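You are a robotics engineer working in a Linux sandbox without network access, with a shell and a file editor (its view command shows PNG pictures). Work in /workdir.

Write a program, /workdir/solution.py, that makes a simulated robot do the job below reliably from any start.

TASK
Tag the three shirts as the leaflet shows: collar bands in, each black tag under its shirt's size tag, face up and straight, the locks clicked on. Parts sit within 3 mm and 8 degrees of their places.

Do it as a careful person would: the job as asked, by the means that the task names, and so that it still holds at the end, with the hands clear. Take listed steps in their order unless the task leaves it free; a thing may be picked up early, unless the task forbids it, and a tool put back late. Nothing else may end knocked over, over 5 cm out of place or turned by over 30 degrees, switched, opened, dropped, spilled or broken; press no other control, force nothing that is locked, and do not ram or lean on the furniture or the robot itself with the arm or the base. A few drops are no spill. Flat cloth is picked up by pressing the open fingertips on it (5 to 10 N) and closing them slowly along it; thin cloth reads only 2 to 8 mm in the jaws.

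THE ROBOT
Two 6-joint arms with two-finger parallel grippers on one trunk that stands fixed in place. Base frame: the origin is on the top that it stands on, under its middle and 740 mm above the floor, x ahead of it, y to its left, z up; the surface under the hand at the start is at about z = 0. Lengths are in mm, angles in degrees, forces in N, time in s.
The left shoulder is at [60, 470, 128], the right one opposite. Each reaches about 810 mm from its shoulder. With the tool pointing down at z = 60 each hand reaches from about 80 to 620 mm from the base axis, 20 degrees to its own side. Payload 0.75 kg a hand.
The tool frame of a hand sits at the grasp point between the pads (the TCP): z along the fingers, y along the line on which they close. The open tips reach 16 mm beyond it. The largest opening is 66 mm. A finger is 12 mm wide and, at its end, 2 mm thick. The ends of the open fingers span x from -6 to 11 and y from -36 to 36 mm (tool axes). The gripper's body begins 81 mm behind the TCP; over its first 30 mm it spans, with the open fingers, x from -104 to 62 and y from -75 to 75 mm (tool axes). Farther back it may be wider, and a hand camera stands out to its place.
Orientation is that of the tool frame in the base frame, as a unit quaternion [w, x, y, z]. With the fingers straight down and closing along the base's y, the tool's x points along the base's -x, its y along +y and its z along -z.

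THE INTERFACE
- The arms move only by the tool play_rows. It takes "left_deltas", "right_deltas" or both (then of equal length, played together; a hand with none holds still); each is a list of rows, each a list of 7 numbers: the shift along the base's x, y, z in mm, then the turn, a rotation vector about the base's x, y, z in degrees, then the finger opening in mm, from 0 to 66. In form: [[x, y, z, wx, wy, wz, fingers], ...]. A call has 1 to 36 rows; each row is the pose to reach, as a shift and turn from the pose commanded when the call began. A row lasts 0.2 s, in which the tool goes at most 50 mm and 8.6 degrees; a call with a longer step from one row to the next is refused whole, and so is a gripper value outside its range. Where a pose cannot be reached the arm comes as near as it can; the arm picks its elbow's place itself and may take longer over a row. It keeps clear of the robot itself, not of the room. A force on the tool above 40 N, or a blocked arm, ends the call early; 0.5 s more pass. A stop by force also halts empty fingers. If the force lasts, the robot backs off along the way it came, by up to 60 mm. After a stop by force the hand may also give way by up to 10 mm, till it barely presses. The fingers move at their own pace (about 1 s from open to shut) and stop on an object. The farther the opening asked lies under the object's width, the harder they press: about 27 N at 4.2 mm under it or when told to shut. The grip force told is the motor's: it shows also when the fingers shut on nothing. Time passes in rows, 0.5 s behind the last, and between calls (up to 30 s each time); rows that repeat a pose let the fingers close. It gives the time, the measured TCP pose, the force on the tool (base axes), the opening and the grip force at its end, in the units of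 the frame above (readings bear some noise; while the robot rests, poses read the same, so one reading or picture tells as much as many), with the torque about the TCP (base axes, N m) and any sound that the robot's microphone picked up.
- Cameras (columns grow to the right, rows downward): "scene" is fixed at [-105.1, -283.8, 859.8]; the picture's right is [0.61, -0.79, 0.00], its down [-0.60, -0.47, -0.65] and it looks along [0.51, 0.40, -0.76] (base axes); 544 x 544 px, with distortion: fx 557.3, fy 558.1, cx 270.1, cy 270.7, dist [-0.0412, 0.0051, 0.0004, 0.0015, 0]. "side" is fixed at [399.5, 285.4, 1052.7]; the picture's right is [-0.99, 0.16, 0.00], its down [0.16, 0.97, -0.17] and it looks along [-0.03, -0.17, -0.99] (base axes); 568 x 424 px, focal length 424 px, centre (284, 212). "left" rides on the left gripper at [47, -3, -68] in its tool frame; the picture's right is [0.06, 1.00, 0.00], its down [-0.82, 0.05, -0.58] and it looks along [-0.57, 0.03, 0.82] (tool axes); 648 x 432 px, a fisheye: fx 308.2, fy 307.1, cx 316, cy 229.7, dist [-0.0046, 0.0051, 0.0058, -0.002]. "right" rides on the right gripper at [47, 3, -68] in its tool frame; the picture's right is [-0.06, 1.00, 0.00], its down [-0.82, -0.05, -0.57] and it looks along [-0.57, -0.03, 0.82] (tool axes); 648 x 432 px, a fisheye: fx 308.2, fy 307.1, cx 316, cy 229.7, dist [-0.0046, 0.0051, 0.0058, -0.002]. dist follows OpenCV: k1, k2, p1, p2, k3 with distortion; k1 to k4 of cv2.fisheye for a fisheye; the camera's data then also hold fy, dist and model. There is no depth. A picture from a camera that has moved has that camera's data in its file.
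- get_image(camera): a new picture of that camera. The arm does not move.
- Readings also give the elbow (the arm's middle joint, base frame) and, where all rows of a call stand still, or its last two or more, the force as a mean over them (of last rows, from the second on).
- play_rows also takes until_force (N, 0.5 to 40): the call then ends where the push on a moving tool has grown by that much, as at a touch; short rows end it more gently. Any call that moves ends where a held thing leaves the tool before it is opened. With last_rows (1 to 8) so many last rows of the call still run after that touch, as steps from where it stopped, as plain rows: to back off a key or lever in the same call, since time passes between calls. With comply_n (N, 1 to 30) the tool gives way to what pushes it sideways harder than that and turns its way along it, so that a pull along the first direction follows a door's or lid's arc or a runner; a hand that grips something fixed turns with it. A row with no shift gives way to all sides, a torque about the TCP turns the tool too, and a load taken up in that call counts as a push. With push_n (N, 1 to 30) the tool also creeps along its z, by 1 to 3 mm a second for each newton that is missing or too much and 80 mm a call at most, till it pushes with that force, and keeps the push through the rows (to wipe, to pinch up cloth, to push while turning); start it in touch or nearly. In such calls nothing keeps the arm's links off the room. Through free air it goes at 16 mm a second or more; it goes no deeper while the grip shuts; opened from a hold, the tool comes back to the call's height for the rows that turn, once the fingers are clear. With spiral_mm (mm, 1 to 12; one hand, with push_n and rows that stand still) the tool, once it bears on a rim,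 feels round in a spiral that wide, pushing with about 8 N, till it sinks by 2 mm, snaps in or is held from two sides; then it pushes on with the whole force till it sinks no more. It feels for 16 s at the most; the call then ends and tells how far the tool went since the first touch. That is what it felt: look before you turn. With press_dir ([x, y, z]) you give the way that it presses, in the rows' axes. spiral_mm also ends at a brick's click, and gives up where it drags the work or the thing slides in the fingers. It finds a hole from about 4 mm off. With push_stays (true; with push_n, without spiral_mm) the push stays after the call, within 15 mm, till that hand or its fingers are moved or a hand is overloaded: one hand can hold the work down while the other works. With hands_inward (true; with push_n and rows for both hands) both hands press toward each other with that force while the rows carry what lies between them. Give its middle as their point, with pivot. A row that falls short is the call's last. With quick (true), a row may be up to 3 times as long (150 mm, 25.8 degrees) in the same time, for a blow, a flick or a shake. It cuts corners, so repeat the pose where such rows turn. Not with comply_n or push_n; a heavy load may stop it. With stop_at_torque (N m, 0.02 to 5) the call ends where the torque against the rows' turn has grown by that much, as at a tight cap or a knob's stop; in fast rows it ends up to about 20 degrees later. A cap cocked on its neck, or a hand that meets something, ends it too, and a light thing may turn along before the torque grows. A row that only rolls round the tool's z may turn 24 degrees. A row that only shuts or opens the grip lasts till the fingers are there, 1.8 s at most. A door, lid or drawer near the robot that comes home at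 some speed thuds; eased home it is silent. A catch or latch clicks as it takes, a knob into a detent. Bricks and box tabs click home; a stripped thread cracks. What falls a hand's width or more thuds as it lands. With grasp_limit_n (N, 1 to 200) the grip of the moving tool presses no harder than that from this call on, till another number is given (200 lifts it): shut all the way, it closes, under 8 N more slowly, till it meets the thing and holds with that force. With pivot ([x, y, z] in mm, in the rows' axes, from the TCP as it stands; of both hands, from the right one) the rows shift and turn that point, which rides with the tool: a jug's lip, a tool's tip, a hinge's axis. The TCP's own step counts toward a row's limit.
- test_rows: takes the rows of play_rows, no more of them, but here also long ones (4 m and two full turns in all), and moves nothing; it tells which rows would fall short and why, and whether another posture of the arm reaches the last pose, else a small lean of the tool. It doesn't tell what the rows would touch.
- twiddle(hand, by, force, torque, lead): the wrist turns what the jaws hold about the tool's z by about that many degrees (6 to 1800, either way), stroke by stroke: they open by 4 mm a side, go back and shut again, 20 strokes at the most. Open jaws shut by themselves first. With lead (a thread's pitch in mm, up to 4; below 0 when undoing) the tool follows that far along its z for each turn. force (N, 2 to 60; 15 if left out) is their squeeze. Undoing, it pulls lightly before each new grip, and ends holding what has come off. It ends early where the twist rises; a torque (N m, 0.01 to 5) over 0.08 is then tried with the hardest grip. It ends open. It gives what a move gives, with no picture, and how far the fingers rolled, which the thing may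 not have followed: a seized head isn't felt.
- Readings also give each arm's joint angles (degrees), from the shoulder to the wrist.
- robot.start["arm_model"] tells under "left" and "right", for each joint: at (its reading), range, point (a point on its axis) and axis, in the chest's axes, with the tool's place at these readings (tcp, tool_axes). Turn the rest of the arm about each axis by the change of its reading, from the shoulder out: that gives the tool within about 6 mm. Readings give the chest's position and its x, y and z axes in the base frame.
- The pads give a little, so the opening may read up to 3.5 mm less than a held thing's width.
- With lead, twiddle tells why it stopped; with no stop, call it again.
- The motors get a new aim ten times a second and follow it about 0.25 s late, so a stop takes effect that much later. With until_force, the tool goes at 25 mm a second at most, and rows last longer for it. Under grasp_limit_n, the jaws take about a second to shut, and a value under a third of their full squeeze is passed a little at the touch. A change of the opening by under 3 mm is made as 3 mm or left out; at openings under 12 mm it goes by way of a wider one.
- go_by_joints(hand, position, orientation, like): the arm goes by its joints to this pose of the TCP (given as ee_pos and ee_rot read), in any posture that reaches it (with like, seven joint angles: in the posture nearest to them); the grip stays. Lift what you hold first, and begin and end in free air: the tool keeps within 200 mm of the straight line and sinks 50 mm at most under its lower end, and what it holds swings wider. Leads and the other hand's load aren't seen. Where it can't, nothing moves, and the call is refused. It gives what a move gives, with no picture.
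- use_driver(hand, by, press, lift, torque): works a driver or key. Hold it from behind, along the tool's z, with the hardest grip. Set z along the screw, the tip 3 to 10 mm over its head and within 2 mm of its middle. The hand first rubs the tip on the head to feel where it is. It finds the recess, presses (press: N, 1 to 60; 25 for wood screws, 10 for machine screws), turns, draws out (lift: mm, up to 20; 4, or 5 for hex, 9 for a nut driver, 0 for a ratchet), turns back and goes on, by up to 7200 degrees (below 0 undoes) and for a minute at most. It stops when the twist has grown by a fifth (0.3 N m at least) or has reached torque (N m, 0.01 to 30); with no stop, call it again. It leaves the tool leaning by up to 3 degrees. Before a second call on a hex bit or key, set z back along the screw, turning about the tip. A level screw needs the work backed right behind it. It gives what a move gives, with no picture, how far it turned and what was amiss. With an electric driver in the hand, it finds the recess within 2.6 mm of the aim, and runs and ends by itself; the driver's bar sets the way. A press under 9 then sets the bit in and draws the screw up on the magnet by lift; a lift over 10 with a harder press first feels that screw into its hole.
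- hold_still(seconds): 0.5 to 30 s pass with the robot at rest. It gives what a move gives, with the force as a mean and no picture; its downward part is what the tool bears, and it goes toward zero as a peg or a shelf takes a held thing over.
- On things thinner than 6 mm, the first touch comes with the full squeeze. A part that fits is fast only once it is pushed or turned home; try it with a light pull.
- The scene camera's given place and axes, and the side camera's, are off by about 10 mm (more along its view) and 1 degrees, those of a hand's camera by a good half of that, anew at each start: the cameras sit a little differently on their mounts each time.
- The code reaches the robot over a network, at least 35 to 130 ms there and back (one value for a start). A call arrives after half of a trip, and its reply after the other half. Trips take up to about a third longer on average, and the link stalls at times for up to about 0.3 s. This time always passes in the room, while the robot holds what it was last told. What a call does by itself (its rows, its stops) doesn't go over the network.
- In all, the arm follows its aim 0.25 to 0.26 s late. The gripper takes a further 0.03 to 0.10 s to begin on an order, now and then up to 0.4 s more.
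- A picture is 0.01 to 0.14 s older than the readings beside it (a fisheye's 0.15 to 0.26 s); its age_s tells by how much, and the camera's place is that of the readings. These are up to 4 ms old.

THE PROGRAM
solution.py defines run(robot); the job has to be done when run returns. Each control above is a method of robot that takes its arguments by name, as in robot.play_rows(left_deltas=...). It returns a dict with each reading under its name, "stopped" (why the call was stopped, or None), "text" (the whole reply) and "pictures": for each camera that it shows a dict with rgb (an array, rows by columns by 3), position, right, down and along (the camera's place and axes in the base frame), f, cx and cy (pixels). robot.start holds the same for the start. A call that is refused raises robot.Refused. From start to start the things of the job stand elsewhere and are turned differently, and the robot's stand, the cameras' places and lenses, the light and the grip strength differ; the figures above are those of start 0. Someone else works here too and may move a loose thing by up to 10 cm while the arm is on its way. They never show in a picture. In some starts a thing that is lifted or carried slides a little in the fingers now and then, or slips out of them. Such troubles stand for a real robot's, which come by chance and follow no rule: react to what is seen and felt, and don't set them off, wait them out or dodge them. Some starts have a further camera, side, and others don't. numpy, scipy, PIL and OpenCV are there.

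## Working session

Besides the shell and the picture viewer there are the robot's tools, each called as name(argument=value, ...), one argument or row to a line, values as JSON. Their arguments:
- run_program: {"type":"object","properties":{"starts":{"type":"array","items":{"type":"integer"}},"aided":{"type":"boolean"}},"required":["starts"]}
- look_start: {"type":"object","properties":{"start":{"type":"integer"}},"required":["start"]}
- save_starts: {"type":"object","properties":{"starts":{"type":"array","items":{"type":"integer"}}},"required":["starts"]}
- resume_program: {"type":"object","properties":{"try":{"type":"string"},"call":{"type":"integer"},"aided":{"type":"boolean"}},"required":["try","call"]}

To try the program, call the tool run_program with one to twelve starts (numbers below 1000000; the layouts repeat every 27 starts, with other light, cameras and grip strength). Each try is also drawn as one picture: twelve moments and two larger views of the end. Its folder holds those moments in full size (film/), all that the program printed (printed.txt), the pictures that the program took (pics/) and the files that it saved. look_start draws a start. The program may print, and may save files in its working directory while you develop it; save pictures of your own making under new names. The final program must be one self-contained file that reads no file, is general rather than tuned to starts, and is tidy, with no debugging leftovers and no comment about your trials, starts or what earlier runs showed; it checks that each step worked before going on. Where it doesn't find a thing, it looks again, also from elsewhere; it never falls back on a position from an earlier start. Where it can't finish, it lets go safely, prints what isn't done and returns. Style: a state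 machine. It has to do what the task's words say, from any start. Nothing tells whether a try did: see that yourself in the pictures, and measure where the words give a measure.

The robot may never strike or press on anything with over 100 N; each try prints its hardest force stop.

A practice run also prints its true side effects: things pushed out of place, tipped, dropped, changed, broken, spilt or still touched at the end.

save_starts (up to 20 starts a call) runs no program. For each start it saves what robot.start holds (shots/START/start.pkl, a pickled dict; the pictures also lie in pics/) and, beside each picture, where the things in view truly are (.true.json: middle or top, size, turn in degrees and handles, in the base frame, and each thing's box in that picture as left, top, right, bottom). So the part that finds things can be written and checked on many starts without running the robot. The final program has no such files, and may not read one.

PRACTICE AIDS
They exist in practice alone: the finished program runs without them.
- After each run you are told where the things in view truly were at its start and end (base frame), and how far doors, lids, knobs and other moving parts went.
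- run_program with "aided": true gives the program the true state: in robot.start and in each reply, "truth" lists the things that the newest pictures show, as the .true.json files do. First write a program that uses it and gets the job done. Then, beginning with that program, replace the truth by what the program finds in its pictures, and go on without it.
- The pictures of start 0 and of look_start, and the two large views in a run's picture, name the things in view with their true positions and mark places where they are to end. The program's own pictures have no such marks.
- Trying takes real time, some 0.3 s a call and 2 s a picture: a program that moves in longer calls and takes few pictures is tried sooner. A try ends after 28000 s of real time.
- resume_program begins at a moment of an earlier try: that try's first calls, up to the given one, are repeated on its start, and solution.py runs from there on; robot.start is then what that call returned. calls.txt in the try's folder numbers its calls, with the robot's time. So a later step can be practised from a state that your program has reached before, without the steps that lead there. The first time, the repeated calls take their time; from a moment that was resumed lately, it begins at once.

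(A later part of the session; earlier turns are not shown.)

View /workdir/runs/058_start316/film.png

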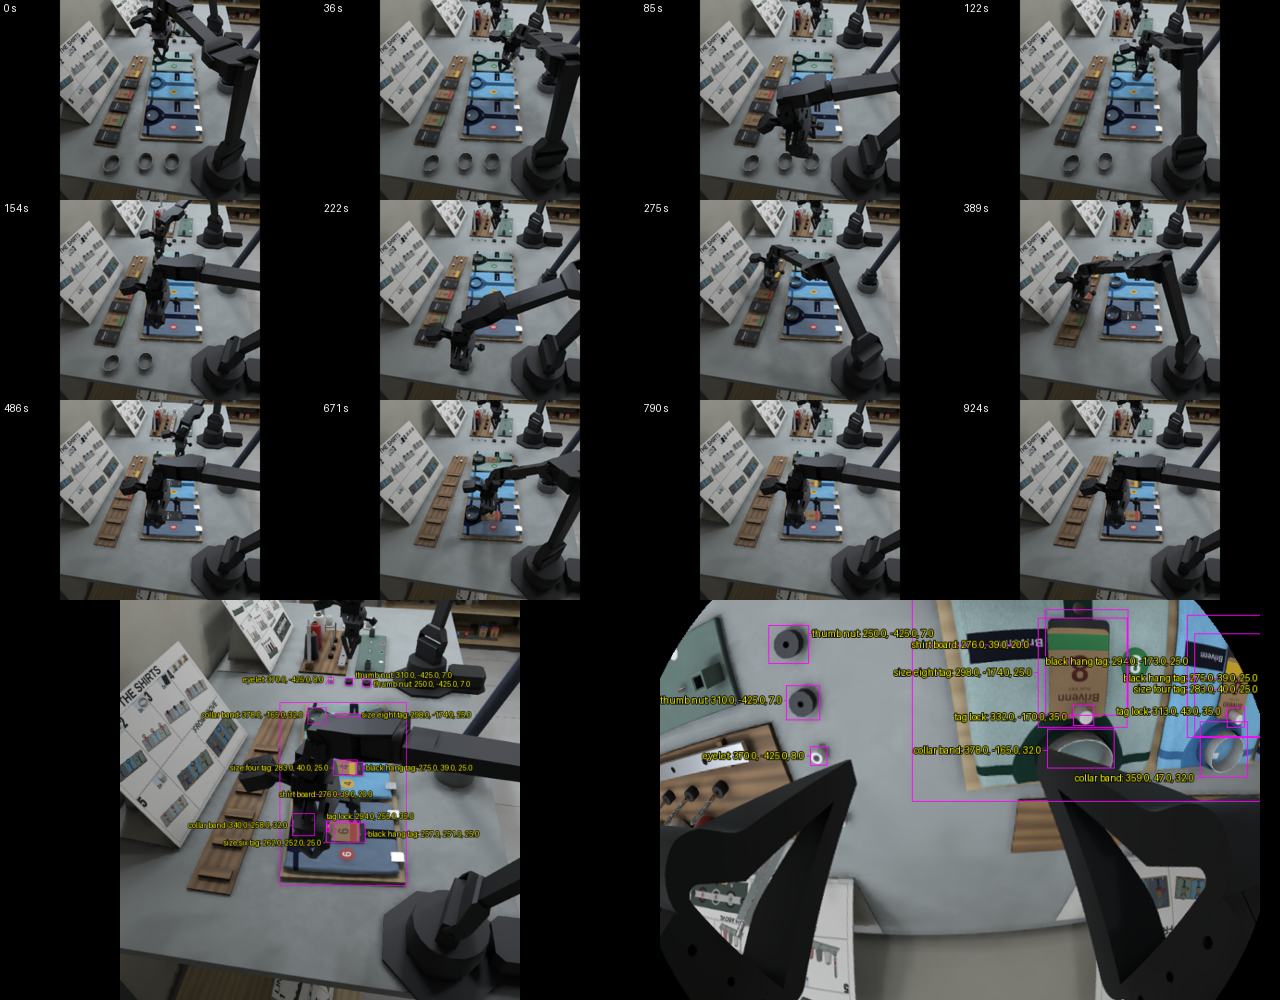

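```bash
cd /workdir && sed -n 400,800p solution.py
```

```text
            for side in (1, -1):
                self.hide(carry(hand, finger_hull(gap, side)))

    def project(self, points):
        local = carry(inverse(self.pose), points)
        radius = np.hypot(local[..., 0], local[..., 1]) + 1e-9
        angle = np.minimum(np.arctan2(radius, local[..., 2]), 1.5)
        bent = angle * np.polyval([*self.lens[3::-1], 1], angle ** 2)
        return local[..., :2] * (bent / radius)[..., None] * self.focal + self.centre

    def hide_part(self, kind, pose, rim=5):
        for hull in kind.hulls:
            self.hide(carry(pose, hull), rim)

    def hide(self, points, rim=5):
        """Masks the convex hull of these points."""
        hull = cv2.convexHull(np.round(self.project(points)).astype(np.int32))
        cv2.fillConvexPoly(self.free, hull, 0)
        cv2.polylines(self.free, [hull], True, 0, rim)

    def normals(self, points, tangents):
        """Pixels of outline points, and the directions across the outline, to its right."""
        pixels = self.project(points)
        along = unit(self.project(points + 0.2 * tangents) - pixels)
        return pixels, np.stack([-along[..., 1], along[..., 0]], -1)

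    def edges(self, pixels, normals, steps, reach, plain):
        """Seeks an edge within reach of each pixel: a given colour step or, for none, any (if plain, the inner colour's end).

        Returns the offsets along the normals, the edges' contrast, and which pixels were in sight.
        """
        offsets = np.arange(-reach - 4, reach + 4.01, 0.5)
        across = pixels[:, None] + offsets[None, :, None] * normals[:, None]
        along = np.stack([-normals[:, 1], normals[:, 0]], 1)[:, None]
        profile = sum(sample(self.image, across + k * along) for k in (-1.2, 0, 1.2)) / 3
        free = sample(self.free, across) > 0.99
        free, offsets = free[:, 5:-11] & free[:, 11:-5], offsets[8:-8]
        in_sight = free[:, len(offsets) // 2]
        change = profile[:, 10:-6] - profile[:, 6:-10]
        contrast = np.einsum("nsc,nc->ns", change, unit(steps))
        merit = contrast.copy()
        border = ~steps.any(axis=1) & in_sight
        if border.any():
            inner = np.median(profile[border, :4].reshape(-1, 3), axis=0)
            strange = np.linalg.norm(profile[border] - inner, axis=2) / (0.25 * np.linalg.norm(inner) + 8)
            contrast[border] = np.linalg.norm(change[border], axis=2)
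            merit[border] = np.sqrt(contrast[border]) / (1 + plain * ((strange[:, 1:-15] + strange[:, 3:-13]) / 2) ** 4)
        contrast, merit = contrast * free, merit * free * (1 - 0.3 * (offsets / reach) ** 2)
        each, best = np.arange(len(pixels)), np.clip(merit.argmax(1), 1, len(offsets) - 2)
        for _ in range(2):
            climb = (contrast[each, best + 1] > contrast[each, best]).astype(int)
            best = np.clip(best + climb - (contrast[each, best - 1] > contrast[each, best]), 1, len(offsets) - 2)
        low, peak, high = (contrast[each, best + k] for k in (-1, 0, 1))
        found = in_sight & free[each, best - 1] & free[each, best + 1] & (peak >= low) & (peak >= high)
        between = np.clip(0.5 * (low - high) / np.minimum(low - 2 * peak + high, -1e-6), -1, 1)
        return offsets[best] + 0.5 * between, peak * found, in_sight

    def fit(self, shape, guess, spread, reach=10):
        """The pose near guess at which the shape's outline lies on the picture's edges.

        spread: how far guess may be off, about and along its own axes (degrees, mm).
        """
        stiffness = 1 / np.r_[np.radians(spread[:3]), spread[3:]] ** 2
        pose = guess
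        for reach in [r for r in (20, 16, 12, 9, 6, 4, 3) if r <= reach] + [2.5, 2.5]:
            points, tangents, steps = shape.outline(inverse(pose) @ self.pose, reach)
            pixels, normals = self.normals(carry(pose, points), tangents @ pose[:3, :3].T)
            offsets, contrast, in_sight = self.edges(pixels, normals, steps, reach, shape.plain)
            seen = pixels + offsets[:, None] * normals
            for round_ in range(4):
                pixels = self.project(carry(pose, points))
                errors = ((seen - pixels) * normals).sum(1)
                slopes = np.stack([((self.project(carry(pose, points + 0.01 * axis)) - pixels) * normals).sum(1) * 100
                                   for axis in np.eye(3)], 1)
                slopes = np.hstack([np.cross(points, slopes), slopes])
                weights = (contrast > 4) * np.minimum(contrast / 15, 1) / (1 + (errors / max(0.6, reach / (2 + round_))) ** 2) ** 2
                drift = inverse(guess) @ pose
                normal = slopes.T @ (slopes * weights[:, None]) + np.diag(stiffness)
                change = np.linalg.solve(normal, slopes.T @ (weights * errors)
                                         - stiffness * np.r_[turn_vector(drift[:3, :3]), drift[:3, 3]])
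                pose = pose @ rigid(change[3:], turn(change[:3]))
        return Fit(pose, (contrast > 4) & (np.abs(errors) < 1), in_sight, np.linalg.inv(normal))

    def candidates(self, shape, guesses, count=4):
        """The few of many guessed poses at which the shape's outline meets the most edges."""
        points, tangents, steps = shape.outline(inverse(guesses[len(guesses) // 2]) @ self.pose, 12)
        soft = cv2.GaussianBlur(self.image, (0, 0), 1.5)
        scores = []
        for batch in np.array_split(guesses, math.ceil(len(guesses) / 1000)):
            turned = batch[:, :3, :3].transpose(0, 2, 1)
            pixels, normals = self.normals(points @ turned + batch[:, None, :3, 3], tangents @ turned)
            outer, inner = sample(soft, pixels + 3 * normals), sample(soft, pixels - 3 * normals)
            change = (outer - inner) / (np.linalg.norm(outer + inner, axis=2, keepdims=True) + 40)
            merit = np.where(steps.any(axis=1), (change * unit(steps)).sum(2), np.linalg.norm(change, axis=2))
            free = sample(self.free, pixels + 4 * normals) * sample(self.free, pixels - 4 * normals)
            scores.append((np.clip(merit, -0.1, 0.1) * free).sum(1))
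        chosen = []
        for pose in guesses[np.argsort(-np.concatenate(scores))[:400]]:
            if len(chosen) < count and all(np.abs(carry(pose, points) - carry(other, points)).max() > 6 for other in chosen):
                chosen.append(pose)
        return chosen

    def best(self, shape, guesses, spread):
        """The best fit that starts from one of the guessed poses."""
        fits = [self.fit(shape, pose, spread, 9) for pose in self.candidates(shape, guesses)]
        return max(fits, key=lambda fit: fit.hits * fit.share)

    def search(self, shape, guess, spread, span, yaws=(0,)):
        """Fits a shape that lies within span mm of guess, turned by about one of the yaws."""
        grid = 2.5 * np.arange(-(span // 2.5), span // 2.5 + 1)
        return self.best(shape, guess @ variations(grid, grid, yaws=yaws), spread)

    def sweep(self, shape, height, yaws, count, scale=1.5):
        """The poses on a level plane, anywhere in sight, at which the shape's outline meets the most edges."""
        xs, ys = (self.pose[k, 3] + np.arange(low, high, scale) for k, low, high in ((0, -150, 400), (1, -330, 330)))
        pixels = self.project(np.stack([*np.meshgrid(xs, ys, indexing="ij"), np.full((len(xs), len(ys)), height)], -1))
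        top = cv2.GaussianBlur(sample(self.image, pixels), (0, 0), 0.8)
        free = cv2.erode(sample(self.free, pixels), np.ones((5, 5), np.uint8))
        gain = (free / (np.linalg.norm(top, axis=2) + 20) / 4)[..., None]
        along_x, along_y = cv2.Sobel(top, -1, 0, 1) * gain, cv2.Sobel(top, -1, 1, 0) * gain
        margin, merits = 100, {}

        def merit(step, sector):
            if (step, sector) not in merits:
                change = along_x * math.cos(sector * math.pi / 8) + along_y * math.sin(sector * math.pi / 8)
                value = change @ unit(np.float32(step)) if any(step) else np.linalg.norm(change, axis=2)
                merits[step, sector] = np.pad(cv2.dilate(np.clip(value / 0.15, -1, 1), np.ones((3, 3), np.uint8)), margin)
            return merits[step, sector]

        points, tangents, steps = shape.outline(place(z=100), 20)
        scores = np.zeros((len(yaws), len(xs), len(ys)), np.float32)
        for score, yaw in zip(scores, yaws):
            cells = np.round(carry(place(yaw=yaw), points)[:, :2] / scale).astype(int) + margin
            sectors = np.round((np.degrees(np.arctan2(-tangents[:, 0], tangents[:, 1])) + yaw) / 22.5).astype(int) % 16
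            for (i, j), step, sector in zip(cells, steps, sectors):
                score += merit(tuple(step), sector)[i:i + len(xs), j:j + len(ys)]
        best, chosen, room = scores.max(0), [], round(12 / scale)
        for _ in range(count):
            i, j = np.unravel_index(best.argmax(), best.shape)
            chosen.append(place(xs[i], ys[j], height, yaws[scores[:, i, j].argmax()]))
            best[max(i - room, 0):i + room, max(j - room, 0):j + room] = -np.inf
        return chosen

    def unfold(self, points):
        """The brightness at a grid of points, and which of them are in sight."""
        pixels = self.project(points)
        return sample(np.sqrt(255 * self.image.mean(2)), pixels), sample(self.free, pixels) > 0.99

    def hue(self, points):
        """Names the colour at these points; None where most of them are out of sight."""
        pixels = self.project(points)[None]
        free = sample(self.free, pixels)[0] > 0.99
        if free.mean() < 0.25:
            return None
        colour = np.median(sample(self.image, pixels)[0][free], axis=0) + 1
        name = min(HUES, key=lambda name: np.linalg.norm(colour / colour.sum() - HUES[name]))
        return name if name != "grey" else "black" if colour.sum() < 290 else "white"

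    def shows(self, shape, pose):
        """Whether most of the shape's patches of colour are in sight, and all of those are right."""
        seen = [(self.hue(carry(pose, points)), hue) for points, hue in shape.marks]
        return 2 * sum(hue == wanted for hue, wanted in seen) >= len(seen) and all(hue in (wanted, None) for hue, wanted in seen)

    def confirms(self, shape, fit):
        """Whether a thing that is expected at this fit is there, by outline and colour."""
        return fit.has(20, 0.6) and self.shows(shape, fit.pose)


class Fit:
    """A fitted pose, how many outline points met an edge, their share of those in sight, and its doubt."""

    def __init__(self, pose, hit, in_sight, covariance):
        self.pose, self.covariance = pose, covariance
        self.hits, self.share = int(hit.sum()), hit.sum() / max(in_sight.sum(), 1)
        self.doubt = math.sqrt(max(np.diag(covariance)[3:]))

    def has(self, hits, share):
        return self.hits >= hits and self.share >= share


# ---------------------------------------------------------------- what the things look like

BORDER, LIGHTER, DARKER = np.zeros(3), np.ones(3), -np.ones(3)


def line(start, end, count, step, trim=1.2):
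    """Outline points along a line; step is the colour on its right less that on its left, seen from above."""
    start, end = np.array(start, float), np.array(end, float)
    along = unit(end - start)
    return np.linspace(start + trim * along, end - trim * along, count), np.tile(along, (count, 1)), np.tile(step, (count, 1))


def oval(centre, x_radius, y_radius, count, step, first=0.0, last=360.0):
    angles = np.radians(first + (last - first) * (np.arange(count) + 0.5) / count)
    cos, sin, flat = np.cos(angles), np.sin(angles), np.zeros(count)
    return (centre + np.stack([x_radius * cos, y_radius * sin, flat], 1),
            unit(np.stack([-x_radius * sin, y_radius * cos, flat], 1)) * np.sign(last - first), np.tile(step, (count, 1)))


def join(parts):
    return tuple(np.vstack(column).astype(float) for column in zip(*parts))


def box(x0, x1, y0, y1, z, x_count, y_count, step, trim=1.5):
    corners = [(x0, y0, z), (x1, y0, z), (x1, y1, z), (x0, y1, z), (x0, y0, z)]
    return join(line(a, b, count, step, trim) for a, b, count in zip(corners, corners[1:], (x_count, y_count) * 2))


class Shape:
    """A thing's outline (bold edges, and fine ones that count only in a narrow search) and its patches of colour."""
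    plain = True

    def __init__(self, bold, fine=(), marks=()):
        self.bold, self.whole, self.marks = join(bold), join([*bold, *fine]), marks

    def outline(self, camera, reach):
        return self.whole if reach <= 3 else self.bold


def finger_hull(gap, side):
    """Points around one finger, in the hand's frame."""
    corners = [(-5, 0, 0), (5, 0, 0), (-5, 2.3, 0), (5, 2.3, 0), (13, 2.3, 22), (22.3, 4.6, 46), (34, 7.5, 76),
               (-9.6, 13.5, 26), (-14, 25, 50), (-20, 45, 70), (20, 60, 70), (-20, 25, 70)]
    return np.array([(x, side * (gap / 2 + y), z) for x, y, z in corners])


def finger_shape(gap):
    parts = []
    for side in (1, -1):
        outer = [(-9.66, 13.45, 26), (-4.54, 2.0, 0)]
        inner = [(-5, 0, 0), (5, 0, 0), (22.35, 4.64, 46)]
        for start, end, count in ((*outer, 16), (*inner[:2], 8), (*inner[1:], 24)):
            ends = [(x, side * (gap / 2 + y), z) for x, y, z in (start, end)]
            parts.append(line(*ends[::side], count, LIGHTER, 1.5))
    return Shape(parts)


CLOTH = {6: (110, 125, 155), 4: (110, 175, 215), 8: (160, 190, 170)}
TRIM = {6: (20, 20, 50), 4: (50, 110, 160), 8: (15, 50, 35)}
SIZE_COLOUR = {6: (205, 55, 50), 4: (230, 185, 35), 8: (55, 150, 75)}
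KRAFT, STICKER = np.array([190.0, 155.0, 105.0]), (-44.96, 57.45, 0.2)
SHIRT_TOP, PIN_HEIGHT, COLLAR_AHEAD = 22.5, 16.5, 45.7
TAG_WIDTH, TAG_HEAD, TAG_LENGTH = 55.0, 8.0, {"black": 90.0, 8: 82.0, 6: 78.0, 4: 74.0}


def shirt_shape(size):
    """Origin at the foot of the pin, x toward the collar."""
    cloth = np.array(CLOTH[size], float)
    trim, across, flaps = cloth - TRIM[size], np.linspace(16, 55, 20), []
    for side, knots in ((1, (-5.5, 5.35, 21.17, 44.4)), (-1, (-6.02, 3.48, 16.12, 34.33))):
        curve = np.polyfit((16, 29, 42, 55), knots, 3)
        points = np.stack([np.polyval(curve, across), side * across, -0.25 - 0.7 * ((across - 16) / 40) ** 2], 1)
        flaps.append((points, -side * unit(np.gradient(points, axis=0)), np.tile(trim, (20, 1))))
    stripes = [line(start, end, 8, trim, 0) for start, end in (
        ((50.75, 88, -1.5), (51.97, 66, -0.45)), ((63.12, 66, -0.45), (61.31, 88, -1.5)),
        ((53.94, -66, -1.75), (53.28, -88, -2.15)), ((64.22, -88, -2.15), (65.31, -66, -1.75)))]
    return Shape([oval(STICKER, 15.77, 15.77, 32, cloth - SIZE_COLOUR[size]),
                  box(-73.22, -47.97, -93.0, -28.23, -0.9, 6, 14, cloth - (15, 15, 25)),
                  line((-125, -12.66, 0), (-12, -12.66, 0), 24, trim), line((-12, 12.66, 0), (-125, 12.66, 0), 24, trim),
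                  box(55.76, 65.19, -6.15, 6.15, 0.5, 3, 4, DARKER), *flaps, *stripes])


def tag_shape(kind):
    """Origin at the hole, in the printed face, x from the foot to the head."""
    half, head, foot, corner = TAG_WIDTH / 2, TAG_HEAD, TAG_HEAD - TAG_LENGTH[kind], 5.5
    stripe = 0 if kind == "black" else 14
    parts = [line((foot + corner + stripe, -half, 0), (head - corner, -half, 0), 20, BORDER),
             line((head, corner - half, 0), (head, half - corner, 0), 12, BORDER),
             line((head - corner, half, 0), (foot + corner + stripe, half, 0), 20, BORDER),
             line((foot, half - corner, 0), (foot, corner - half, 0), 12, BORDER)]
    for x, y, first in ((head - corner, corner - half, -90), (head - corner, half - corner, 0),
                        (foot + corner, half - corner, 90), (foot + corner, corner - half, 180)):
        parts.append(oval((x, y, 0), corner, corner, 2, BORDER, first, first + 90))
    if stripe:
        parts.append(box(foot + 5, foot + 19, -half, half, 0, 0, 12, KRAFT - SIZE_COLOUR[kind], 3))
    marks = [(oval((x, y, 0), 3, 4, 12, BORDER)[0], hue)
             for x, hue in ((foot + 12, kind), (-4, "kraft" if stripe else kind)) for y in (-20, 20)]
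    return Shape(parts, [oval((0, 0, 0), 2.15, 2.15, 10, BORDER, 360, 0)], marks)


SHIRTS = {size: shirt_shape(size) for size in CLOTH}
TAGS = {kind: tag_shape(kind) for kind in TAG_LENGTH}


BAND_HEIGHT, BAND_RADII, BAND_WALL = 20.0, np.array([25.3, 32.5]), 0.8
LOCK_HEIGHT, LOCK_RADIUS = 14.0, 6.5


class BandShape:
    """A band's bright rim, which looks thicker from afar, and its foot; origin in the middle of the rim."""
    marks, plain = (), True

    def __init__(self, in_collar):
        self.in_collar = in_collar

    def outline(self, camera, reach):
        half = math.hypot(BAND_WALL, np.linalg.norm(camera[:3, 3]) / 140) / 2
        parts = [oval((0, 0, 0), *(BAND_RADII + half), 48, DARKER), oval((0, 0, 0), *(BAND_RADII - half), 48, DARKER, 360, 0)]
        if reach <= 6:
            x, y = camera[:2, 3] / BAND_RADII
            facing, foot = math.degrees(math.atan2(y, x)), (0, 0, -BAND_HEIGHT)
            parts.append(oval(foot, *(BAND_RADII - BAND_WALL / 2), 20, BORDER, facing + 235, facing + 125))
            if not self.in_collar and math.hypot(x, y) > 1.2:
                wide = math.degrees(math.acos(1 / math.hypot(x, y))) - 12
                parts.append(oval(foot, *(BAND_RADII + BAND_WALL / 2), 20, BORDER, facing - wide, facing + wide))
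        return join(parts)


class LockShape:
    """A white cylinder's silhouette; origin in the middle of its top, which is its brightest part unless shaded."""
    marks = [(oval((0, 0, 0), radius, radius, 10, BORDER)[0], "white") for radius in (1.0, 4.3)]

    def __init__(self, shaded):
        self.plain = not shaded

    def outline(self, camera, reach):
        top, foot, radius = np.zeros(3), np.array([0, 0, -LOCK_HEIGHT]), LOCK_RADIUS
        if reach > 12:
            return oval(top, radius, radius, 24, DARKER)
        x, y = camera[:2, 3]
        facing = math.degrees(math.atan2(y, x))
        half = math.degrees(math.acos(min(0.95, radius / (math.hypot(x, y) + 1e-6))))
        left, right = (radius * np.array([math.cos(a), math.sin(a), 0]) for a in np.radians([facing - half, facing + half]))
        parts = [oval(top, radius, radius, 20, BORDER, facing + half, facing + 360 - half),
                 line(left, left + foot, 4, BORDER, 2), line(right + foot, right, 4, BORDER, 2),
                 oval(foot, radius, radius, 12, BORDER, facing - half, facing + half)]
        return join(parts + [oval(top, radius, radius, 10, DARKER, facing - half, facing + half)] * self.plain)


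BAND, SEATED_BAND, LOCK, HELD_LOCK = BandShape(False), BandShape(True), LockShape(False), LockShape(True)


class Print:
    """What a tag's face looks like, taken from a picture of it, so that it can be found however it lies."""
    SCALE = 2.0  # pixels per mm

    def __init__(self, view, pose, foot):
        self.points = self.grid(foot + 1, TAG_HEAD - 1, 1 - TAG_WIDTH / 2, TAG_WIDTH / 2 - 1, 0)
        self.grey, self.free = view.unfold(carry(pose, self.points))
        self.spots, self.looks = self.features(self.grey, self.free, self.points)

    def grid(self, x0, x1, y0, y1, z):
        xs, ys = np.meshgrid(np.arange(x0, x1, 1 / self.SCALE), np.arange(y0, y1, 1 / self.SCALE), indexing="ij")
        return np.stack([xs, ys, np.full_like(xs, z)], -1)

    @staticmethod
    def features(grey, free, points):
        """The places of a picture's features, and their descriptions."""
        keys, looks = cv2.SIFT_create(contrastThreshold=0.02).detectAndCompute(np.uint8(grey), np.uint8(free))
        return np.array([points[round(key.pt[1]), round(key.pt[0])] for key in keys]), looks

    def likeness(self, view, pose):
        """How well the picture at this pose correlates with the print."""
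        grey, free = view.unfold(carry(pose, self.points))
        both = free & self.free
        if both.mean() < 0.5:
            return 0.0
        details = [(cv2.GaussianBlur(image, (0, 0), 2) - cv2.GaussianBlur(image, (0, 0), 12))[both] for image in (grey, self.grey)]
        return np.corrcoef(*details)[0, 1]

    def sightings(self, view):
        """Rough poses at which the picture shows this print."""
        x, y = view.pose[:2, 3]
        level = self.grid(x - 80, x + 240, y - 170, y + 170, SHIRT_TOP)
        spots, looks = self.features(*view.unfold(level), level)
        if min(len(spots), len(self.spots)) < 8:
            return
        matches = [match for match in cv2.BFMatcher().match(looks, self.looks) if match.distance < 300]
        own, seen = self.spots[[match.trainIdx for match in matches]], spots[[match.queryIdx for match in matches]]
        for _ in range(6):
            starts = seen - own
            crowds = np.linalg.norm(starts[:, None] - starts, axis=2) < 18
            if not len(crowds) or crowds.sum(1).max() < 6:
                return
            crowd = crowds[crowds.sum(1).argmax()]
            _, agree = cv2.estimateAffine2D(own[crowd, :2], seen[crowd, :2], ransacReprojThreshold=1.5)
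            crowd[crowd] = agree.ravel() > 0 if agree.any() else True
            yield self.pose_of(view, own[crowd], seen[crowd])
            own, seen = own[~crowd], seen[~crowd]

    @staticmethod
    def pose_of(view, own, seen):
        """The pose, not far from level, that puts these points of the print where they are seen."""
        middle, pixels = own.mean(0), view.project(seen)

        def pose(values):
            return rigid(seen.mean(0) + values[3:], turn(values[:3])) @ place(*-middle)

        def misses(values):
            return np.r_[(view.project(carry(pose(values), own)) - pixels).ravel(), values / [0.3, 0.3, 1, 30, 30, 12]]

        return pose(least_squares(misses, np.zeros(6), loss="soft_l1").x)


# ---------------------------------------------------------------- calibration

OFFSET_SPREAD = np.radians([1.2, 0.5, 0.5, 2.3, 1.4, 2.8])
MOVE_SPREAD = np.r_[np.radians([0.25, 0.25, 0.25]), 1.0, 1.0, 1.0]


def find_fingers(hand, pictures):
```

```bash
cd /workdir && sed -n 800,1200p solution.py
```

```text
def find_fingers(hand, pictures):
    """Fits the open fingers in the hand's pictures, which tells how the camera sits on the hand."""
    brightest = dict(pictures[0], rgb=np.max([picture["rgb"] for picture in pictures], axis=0))
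    grid = np.arange(-21, 21.1, 1.5)
    guesses = variations(grid[2:-2], grid[4:-4], grid)
    return View(brightest, hand.mount).best(finger_shape(OPEN), guesses, (0.35, 0.35, 0.35, 10, 10, 10))


class OffsetFilter:
    """A Kalman filter for the errors of both arms' joint readings, fed by looks at the shirts, which lie level."""

    def __init__(self, hands):
        self.hands = list(hands)
        self.values = np.zeros(12 + 3 * len(SHIRTS))  # the offsets of each arm, then x, y and yaw of each shirt
        self.covariance = np.diag(np.r_[OFFSET_SPREAD, OFFSET_SPREAD, np.zeros(3 * len(SHIRTS))] ** 2)

    def learn(self, hand, view, size, fit):
        """Takes in a shirt's fit; returns the shirt's pose as seen, by the corrected readings."""
        arm, shirt = 6 * self.hands.index(hand) + np.arange(6), 12 + 3 * list(SHIRTS).index(size) + np.arange(3)
        seen = inverse(view.hand) @ fit.pose

        def miss(values):
            x, y, yaw = values[shirt]
            pose = inverse(place(x, y, SHIRT_TOP, yaw)) @ forward(hand.side, view.joints + values[arm]) @ TIP_IN_TOOL @ seen
            return np.r_[turn_vector(pose[:3, :3]), pose[:3, 3]]

        def linearised():
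            error = miss(self.values)
            slopes = np.stack([(miss(self.values + 1e-4 * axis) - error) / 1e-4 for axis in np.eye(len(self.values))], 1)
            return error, slopes, np.linalg.inv(slopes @ self.covariance @ slopes.T + fit.covariance + np.diag(MOVE_SPREAD ** 2))

        error, slopes, weight = linearised()
        if error @ weight @ error > 30:  # the shirt is new, or has been moved
            pose = hand.pose_at(view.joints) @ seen
            self.values[shirt] = *pose[:2, 3], yaw_of(pose)
            self.covariance[shirt, :] = self.covariance[:, shirt] = 0
            self.covariance[shirt, shirt] = 100 ** 2
            error, slopes, weight = linearised()
        if error @ weight @ error < 30:
            gain = self.covariance @ slopes.T @ weight
            self.values -= gain @ error
            self.covariance -= gain @ slopes @ self.covariance
            for k, each in enumerate(self.hands):
                each.offsets = self.values[6 * k:6 * k + 6].copy()
        return hand.pose_at(view.joints) @ seen


# ---------------------------------------------------------------- how the parts are held and where they go

def lattice(xs, ys, zs=(0,)):
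    return np.array(list(itertools.product(xs, ys, zs)), float)


class Kind:
    """What the program knows of a kind of part.

    rest, yaws: how it is laid out. heights, tilts: how else it may lie. seat, stopovers: where it goes on a shirt.
    grips, turns, opening, fingers, squeeze, gaps: how it is taken, the room that needs, and the gaps that show a hold.
    plainly, held_plainly, found_plainly: the outline points, and their share, that it needs laid out, held and fallen.
    slides: how it may shift in the fingers. berth: how far fingers that take another part stay above it.
    loose, slide, seated, askew: how far a fit may stray, for it lying, held, in its seat and fallen.
    """
    stands, middle, drop, berth = (), 0.0, 0.5, 0.0
    loose, seated, askew = (3, 3, 8, 8, 8, 8), (3, 3, 8, 8, 8, 8), (8, 8, 8, 8, 8, 8)


class Band(Kind):
    """Pinched by its wall, so that it stays round."""
    name, shape, held_shape, seated_shape = "collar band", BAND, BAND, SEATED_BAND
    rest, heights, yaws, turns, width = BAND_HEIGHT, (20, 31, 42, 53), range(-90, 90, 15), (0, 180), 45.0
    plainly, held_plainly, found_plainly, slide = (50, 0.7), (30, 0.6), (50, 0.73), (4, 4, 6, 3, 3, 3)
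    opening, squeeze, gaps, headroom = 16.0, 5.0, (1.0, 5.0), 12.0
    slides = variations((-6, -3, 0, 3, 6), zs=(-6, -3, 0, 3), leans=range(-30, 31, 6), yaws=range(-30, 31, 6))
    tilts = variations((-3, 0, 3), (-3, 0, 3), rolls=range(-30, 31, 10), leans=range(-30, 31, 10), yaws=(-10, 0, 10))
    fingers = np.vstack([lattice((-5, 0, 5), (-11, -8, -4, 4, 8, 11)), lattice((-6, 0, 7), (-14, 14), [7])])
    hulls = [np.vstack([oval((0, 0, z), *BAND_RADII, 2, BORDER, angle - 10, angle + 30)[0] for z in (0, -BAND_HEIGHT)])
             for angle in range(0, 360, 20)]
    seat = place(COLLAR_AHEAD, 0, 19.5)
    stopovers = [place(x, y, 19.0) for x in (-60, -95) for y in (55, -55)]

    def __init__(self):
        self.grips = []
        for skew, yaw, lean, side in itertools.product((0, 20), (0, 20, -20, 40, -40), (10, 20, 0, -10, -20, -30), (1, -1)):
            normal = side * about_z(math.radians(yaw - side * skew))[:2, 1]
            if not skew or (abs(yaw) < 30 and lean < -15):
                self.grips.append(place(*(BAND_RADII * unit(BAND_RADII * normal)), -6, yaw, lean))

    def sits(self, error):
        return np.linalg.norm(error[:2, 3]) < 2.5 and error[2, 3] < 2.5 and tilt_of(error) < 4 and abs(wrap(yaw_of(error), 180)) < 6


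class Tag(Kind):
    """Held by its long edges, gently; the fingertips need room under them."""
    rest, yaws, turns, width, drop, berth = 14.5, range(-12, 13, 4), (0,), 50.0, 5.0, 3.0
    plainly, held_plainly, found_plainly = (50, 0.7), (30, 0.6), (45, 0.65)
    loose, slide, seated = (3, 3, 3, 8, 8, 8), (3, 4, 3, 3, 3, 3), (3, 3, 3, 8, 8, 8)
    opening, squeeze, gaps, headroom = OPEN, 4.0, (52.0, 56.5), 8.0
    slides = variations(range(-15, 16, 3), zs=(-4, -2, 0, 2, 4), leans=range(-32, 33, 4), yaws=(-4, 0, 4))
    tilts = variations(zs=(-4, 0, 4), rolls=(-8, 0, 8), leans=(-8, 0, 8), yaws=(-3, 0, 3))
    fingers = np.vstack([lattice((-5, 0, 5), (-35, -31, -27.5, 27.5, 31, 35)), lattice((-7, 0, 9), (-40, -33, 33, 40), [10]),
                         lattice((-9, 0, 12), (-44, -33, 33, 44), [20]), lattice((-60, 0, 109), (-75, 0, 75), [85])])

    def __init__(self, size):
        self.name = "black tag" if size == "black" else f"size {size} tag"
        self.shape = self.held_shape = self.seated_shape = TAGS[size]
        self.foot = TAG_HEAD - TAG_LENGTH[size]
        self.middle = middle = (self.foot + TAG_HEAD) / 2
        self.hulls = [lattice((TAG_HEAD, self.foot), (-TAG_WIDTH / 2, TAG_WIDTH / 2))]
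        self.stands = [lattice((middle - 44, middle + 44), (-60, 60), [-9.5]),  # the rack
                       lattice((middle - 34, middle + 32), (-12, 12), [-1]),  # its riser
                       lattice((middle + 130, middle + 250), (-150, 150), [250])]  # room left to the leaflet
        self.seat = place(z=2.8 if size == "black" else 3.8)
        self.stopovers = [place(-136 - middle, 0, 2.8)]
        stations = [(middle, 16), (middle, 22), (middle, 27), (middle - 12, 27), (middle - 22, 27)]
        stations += itertools.product((middle - 12, middle + 12, self.foot + 13, TAG_HEAD - 13, self.foot + 9, TAG_HEAD - 9),
                                      (10, 18, 2, 27))
        self.grips = [place(x, 0, -6, 0, lean) for x, lean in stations]

    def face(self, margin):
        """Points all over the tag and so far round it."""
        half = TAG_WIDTH / 2 + margin
        return lattice(np.linspace(self.foot - margin, TAG_HEAD + margin, 16), np.linspace(-half, half, 11))

    def sits(self, error):
        aside = carry(error, [self.middle, 0, 0]) - [self.middle, 0, 0]
        return np.linalg.norm(aside[:2]) < 2.3 and abs(yaw_of(error)) < 3 and error[2, 3] < 3 and tilt_of(error) < 6


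class Lock(Kind):
    """Gripped hard, to be pressed home."""
    name, shape, held_shape, seated_shape = "lock", LOCK, HELD_LOCK, LOCK
    rest, heights, yaws, turns, width = 19.0, (14, 19, 27, 38, 50), (0,), (0, 20, -20, 40, -40), 25.0
    plainly, held_plainly, found_plainly = (34, 0.75), (8, 0.45), (34, 0.82)
    loose = askew = (0.5, 0.5, 0.1, 8, 8, 2)
    slide, seated = (1, 2, 0.1, 3, 1, 2), (0.1, 0.1, 0.1, 0.4, 0.4, 3)
    opening, squeeze, gaps, headroom = 34.0, FULL_SQUEEZE, (9.0, 14.0), 10.0
    slides = variations(range(-6, 7, 2), zs=range(-6, 7, 2), leans=(-10, 0, 10))
    tilts = variations()
    fingers = np.vstack([lattice((-5, 0, 5), (-20, -17, -13, -9, 9, 13, 17, 20)), lattice((-6, 0, 8), (-24, -17, 17, 24), [9])])
    hulls = [np.vstack([oval((0, 0, z), LOCK_RADIUS, LOCK_RADIUS, 12, BORDER)[0] for z in (0, -LOCK_HEIGHT)])]
    seat = place(z=19.5)
    stopovers = [place(x, y, 13.0) for x in (-60, -100) for y in (-58, 58)]
    grips = [place(0, 0, -9, 0, lean) for lean in (16, 22, 28)]

    def sits(self, error):
        return np.linalg.norm(error[:2, 3]) < 1.5 and error[2, 3] < 5

    def is_home(self, part, error):
        """Two of three signs: it clicked, it has withstood a pull, it is seen right down."""
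        return int(part.clicked) + int(part.withstood) + int(error[2, 3] < 0.85) >= 2


BANDS, BLACK_TAGS, LOCKS = Band(), Tag("black"), Lock()
SIZE_TAGS = {size: Tag(size) for size in SHIRTS}
STEPS = [dict.fromkeys(SHIRTS, BANDS), dict.fromkeys(SHIRTS, BLACK_TAGS), SIZE_TAGS, dict.fromkeys(SHIRTS, LOCKS)]


class Shirt:
    """A shirt, where it was last seen, the parts in place on it by kind, and whether these may have been disturbed."""
    blocks = [lattice((-163, 87), (-113, 113), [-10.5]), lattice((-151, 74), (-95, 95), [-0.3]),  # board, cloth
              lattice((-125, 6), (-11, 11), [1.8]), lattice((-1.5, 1.5), (-1.5, 1.5), [PIN_HEIGHT]),  # placket, pin
              lattice((-160, -134), (48, 72), [3]), lattice((-160, -134), (-48, -72), [3]),  # clips
              oval((COLLAR_AHEAD, 0, 11), 29, 37, 24, BORDER)[0]]

    def __init__(self, size):
        self.size, self.shape, self.pose, self.wears, self.disturbed = size, SHIRTS[size], None, {}, False

    def bears(self, pose):
        x, y = (inverse(self.pose) @ pose)[:2, 3]
        return -151 < x < 74 and abs(y) < 95

    def needs(self):
        """The kinds of part that are not yet on it, in the leaflet's order."""
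        return [step[self.size] for step in STEPS if step[self.size] not in self.wears]

    def has_caught(self, part):
        """Whether the part lies on its pin or in its collar, however straight."""
        error = (inverse(self.pose @ part.kind.seat) @ part.pose)[:3, 3]
        return part.kind in self.needs() and np.linalg.norm(error[:2]) < 6 and error[2] < 7


class Part:
    """A part, where it was last seen, and whether it has left the place where it was laid out."""

    def __init__(self, kind, pose):
        self.kind, self.pose, self.print = kind, pose, None
        self.astray = self.clicked = self.withstood = False
        self.presses = 0
        self.slack = 4.0  # by how much a grip on it may be shallower than usual

    @property
    def middle(self):
        return self.pose @ place(self.kind.middle)

    def seen(self, view, fit):
        self.pose = fit.pose
        if isinstance(self.kind, Tag) and (self.print is None or fit.has(70, 0.9)):
            self.print = Print(view, fit.pose, self.kind.foot)


class Leg:
    """One carry by one hand: from where a part lies to its seat on a shirt, or to a stopover there."""

    def __init__(self, hand, grip, turned, shirt, spot, final):
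        self.hand, self.grip, self.turned, self.shirt, self.spot, self.final = hand, grip, turned, shirt, spot, final


class Relief:
    """The heights of what is on the table, on a millimetre grid, from blocks given by their corners."""
    STRIDE, STRIDES = 4.0, 45
    NEIGHBOURS = [(i, j) for i in (-1, 0, 1) for j in (-1, 0, 1) if i or j]

    def __init__(self, blocks):
        heights = np.zeros((1800, 1800), np.float32)
        for block in sorted(blocks, key=lambda block: block[:, 2].max()):
            cv2.fillConvexPoly(heights, cv2.convexHull(self.cells(block)), block[:, 2].max())
        self.heights = cv2.dilate(heights, np.ones((5, 5), np.uint8))

    @staticmethod
    def cells(points):
        return np.clip(np.round(points[..., :2]).astype(np.int32) + 900, 0, 1799)

    def under(self, points):
        cells = self.cells(points)
        return self.heights[cells[..., 1], cells[..., 0]]

    def lift(self, kind, hand):
        """How far above this pose a hand that takes such a part has to stay."""
        points = carry(hand, kind.fingers)
        return np.max(self.under(points) + 1 - points[:, 2], initial=0)

    def way_to_edge(self, kind, pose):
        """The poses through which a tag can be slid, never uphill and wide of obstacles, until one end overhangs."""
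        steps, middle = self.STRIDE * np.arange(-self.STRIDES, self.STRIDES + 1), carry(pose, [kind.middle, 0, 0])
        if self.under(middle) < 1:
            return []
        shifts = lattice(steps, steps).reshape(len(steps), len(steps), 3)

        def ground(points):
            return self.under(carry(pose, points) + shifts[:, :, None])

        top, support = ground(kind.face(-4)).max(2), ground(lattice(kind.middle + np.array([-8, 0, 8]), (-8, 0, 8)))
        room = top - np.min([ground(lattice((x - 8, x, x + 8), (-37, -32, -27, 27, 32, 37))).max(2)
                             for x in (kind.foot + 11, TAG_HEAD - 11)], axis=0)
        reach = np.min([np.linalg.norm((middle + shifts - shoulder)[..., :2], axis=2) for shoulder in SHOULDER.values()], axis=0)
        goals = ((room > 4.5) & (top - support.min(2) < 4) & (np.linalg.norm(shifts, axis=2) > 7)
                 & (160 < reach) & (reach < 640) & (self.under(middle + shifts + [120, 0, 0]) < 100))
        toll = 1 + np.clip(ground(kind.face(8)).max(2) - np.maximum(support.max(2), top.clip(0, middle[2])), 0, 3)
        toll[support.max(2) > middle[2] + 3] = 50
        toll[0] = toll[:, 0] = np.inf
        costs = np.where(goals, 5 * toll, np.inf)
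        moves = [np.where(np.roll(top, move, (0, 1)) < top + 0.5, toll * math.hypot(*move), np.inf) for move in self.NEIGHBOURS]
        for _ in range(2 * self.STRIDES):
            options = np.stack([np.roll(costs, move, (0, 1)) + cost for move, cost in zip(self.NEIGHBOURS, moves)], -1)
            costs = np.minimum(costs, options.min(2))
        cell, way = (self.STRIDES, self.STRIDES), []
        while np.isfinite(costs[cell]) and options[cell].min() <= costs[cell] + 1e-3:
            cell = tuple(np.subtract(cell, self.NEIGHBOURS[options[cell].argmin()]))
            way.append(shifted(pose, *shifts[cell]))
        return way


# ---------------------------------------------------------------- the job

PARK = {"left": place(300, 400, 170, 0, 5), "right": place(300, -290, 170, 0, 5)}
LOOKOUTS = {"right": [place(300, -250, 190, 20, 5), place(230, -110, 160, 0, 5), place(270, 20, 130, -15, 20),
                      place(400, -20, 130, 10, 28), place(420, -170, 110, 0, 25)],
            "left": [place(240, 60, 130, -15, 20), place(230, 240, 160, 0, 0), place(400, 130, 130, 0, 28), place(400, 330, 130, 0, 25),
                     place(430, 480, 160, 0, 15), place(290, 480, 170, 20, 0), place(230, 500, 170, 0, -22)]}
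LOCK_ON_TIP = 9.0  # how far above its seat a lock rests on the pin's tip
LIGHT_PINCH, PRESS_GAP = 2.0, 5.0  # the squeeze for pulling on a lock, the opening for pressing on it
MOST_SETBACKS, MOST_STATES = 15, 120  # since a part was last put in place


class Job:
    """The state machine: each state is a method that returns the next state."""

    def __init__(self, robot):
        self.robot = robot
        self.hands = {side: Hand(robot, side) for side in LOOKOUTS}
        self.filter = OffsetFilter(self.hands.values())
        self.shirts, self.parts, self.rack = {}, [], []
        self.hand = self.hands["right"]
        self.part = self.shirt = self.leg = self.held = self.lost = self.origin = None
        self.setbacks = self.states = self.surveys = 0

    def run(self):
        state = self.prepare
        while state:
            self.states += 1
            if self.setbacks > MOST_SETBACKS or self.states > MOST_STATES:
                state = self.leave
            try:
                state = state()
            except (Setback, self.robot.Refused) as setback:
                self.count(setback)
                state = None if state == self.leave else self.recover
        self.report()

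    def count(self, setback):
        print("Setback:", setback)
        self.setbacks += 1

    def report(self):
        for size in SHIRTS:
            if size not in self.shirts:
                print(f"Not done: shirt {size} was not found.")
            elif self.shirts[size].needs():
                print(f"Not done on shirt {size}:", ", ".join(kind.name for kind in self.shirts[size].needs()))
            else:
                print(f"Shirt {size} is tagged.")

    def use(self, hand):
        """Makes this the hand at work, with the other one out of its way."""
        for other in self.hands.values():
            if other is not hand and abs(other.pose[1, 3]) < abs(PARK[other.side][1, 3]) - 20:
                self.hand = other
                other.travel(PARK[other.side])
        self.hand = hand
        return hand

    def hand_for(self, pose, nearest=False):
        """The hand at work if it gets to this pose and need not be the nearest, else the one on that side."""
        keep = not nearest and self.hand.leeway(pose) > 2
        return self.use(self.hand if keep else self.hands["left" if pose[1, 3] > 0 else "right"])

    def others(self, part):
        """The kinds and poses of all other parts, loose or in place."""
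        return ([(other.kind, other.pose) for other in self.parts if other is not part]
                + [(kind, shirt.pose @ kind.seat) for shirt in self.shirts.values() for kind in shirt.wears])

    def relief(self, part, gripping=True):
        """The surroundings of this part, for gripping it or for sliding it."""
        blocks = self.rack + [carry(shirt.pose, block) for shirt in self.shirts.values() for block in shirt.blocks]
        for kind, pose in self.others(part):
            blocks += [carry(shifted(pose, z=kind.berth * gripping), hull) for hull in kind.hulls]
        return Relief(blocks)

    # ---- seeing

    def see_shirt(self, shirt, view):
        """Finds the shirt near where it was; what lies on it is left out of the picture."""
        for kind, pose in self.others(self.part):
            if apart(pose, shirt.pose) < 160:
                view.hide_part(kind, pose, 9)
        fit = view.search(shirt.shape, shirt.pose, (1, 1, 1.5, 4, 4, 2.5), 3)
        if not fit.has(35, 0.85):
            wider = view.search(shirt.shape, shirt.pose, (2, 2, 3, 8, 8, 5), 15, range(-6, 7, 3))
            fit = wider if wider.share > fit.share + 0.05 else fit
        if not fit.has(35, 0.72):
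            raise Setback(f"shirt {shirt.size} is not where it was")
        shirt.pose = self.filter.learn(self.hand, view, shirt.size, fit)

    def see_part(self, span):
        """Finds the part within so many mm of where it was."""
        part, kind, view = self.part, self.part.kind, self.hand.look()
        fit = view.search(kind.shape, part.pose, kind.loose, span, (-6, 0, 6) if span > 5 and kind is not LOCKS else (0,))
        if not view.confirms(kind.shape, fit):
            raise Setback(f"the {kind.name} is not where it was")
        part.seen(view, fit)

    def see_held(self, shape=None):
        """Measures how the part sits in the fingers; returns the picture with the part masked."""
        hand, kind = self.hand, self.part.kind
        view, shape = hand.look(), shape or kind.held_shape
        fit = view.fit(shape, hand.pose @ self.held, kind.slide)
        if fit.share < 0.8:
            slid = view.best(shape, hand.pose @ kind.slides @ self.held, kind.slide)
            fit = slid if slid.share > fit.share + 0.15 and slid.hits > fit.hits else fit
        if not fit.has(*kind.held_plainly):
            raise Setback(f"the {kind.name} is not in the fingers as it should be")
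        self.held = inverse(hand.pose) @ fit.pose
        view.hide_part(kind, fit.pose)
        return view

    def spot_shirts(self, picture, *hidden):
        """Notes the shirts that this picture shows well, anywhere in it; hidden: kinds and poses of parts that cover them."""
        view, found = self.hand.view(picture), []
        for kind, pose in hidden:
            view.hide_part(kind, pose, 9)
        for guess in view.sweep(SHIRTS[4], SHIRT_TOP, range(-20, 21, 4), 6, 2.5):
            if apart(guess, view.pose) < 260 and all(apart(guess, pose) > 100 for pose in found):
                guess = view.fit(SHIRTS[4], guess, (3, 3, 3, 8, 8, 8), 9).pose
                size = view.hue(carry(guess, oval(STICKER, 12, 12, 16, BORDER)[0]))
                if size in SHIRTS:
                    shirt = self.shirts.get(size) or Shirt(size)
                    for kind in shirt.wears:
                        view.hide_part(kind, guess @ kind.seat, 9)
                    fit = view.fit(shirt.shape, guess, (3, 3, 3, 8, 8, 8), 6)
                    if fit.has(70, 0.85):
                        found.append(fit.pose)
                        shirt.pose = self.filter.learn(self.hand, view, size, fit)
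                        self.shirts[size] = shirt

    def spot_parts(self, views):
        """Notes the missing parts that these pictures show lying as they were laid out, the plainest first."""
        for kind in self.missing():
            sightings = [(view, view.fit(kind.shape, guess, (1, 1, kind.loose[2], 5, 5, 2), 4))
                         for view in views for guess in view.sweep(kind.shape, kind.rest, kind.yaws, 16)
                         if apart(guess, view.pose) < 300 and not any(shirt.bears(guess) for shirt in self.shirts.values())]
            for view, fit in sorted(sightings, key=lambda sighting: -sighting[1].hits * sighting[1].share / sighting[1].doubt ** 0.1):
```

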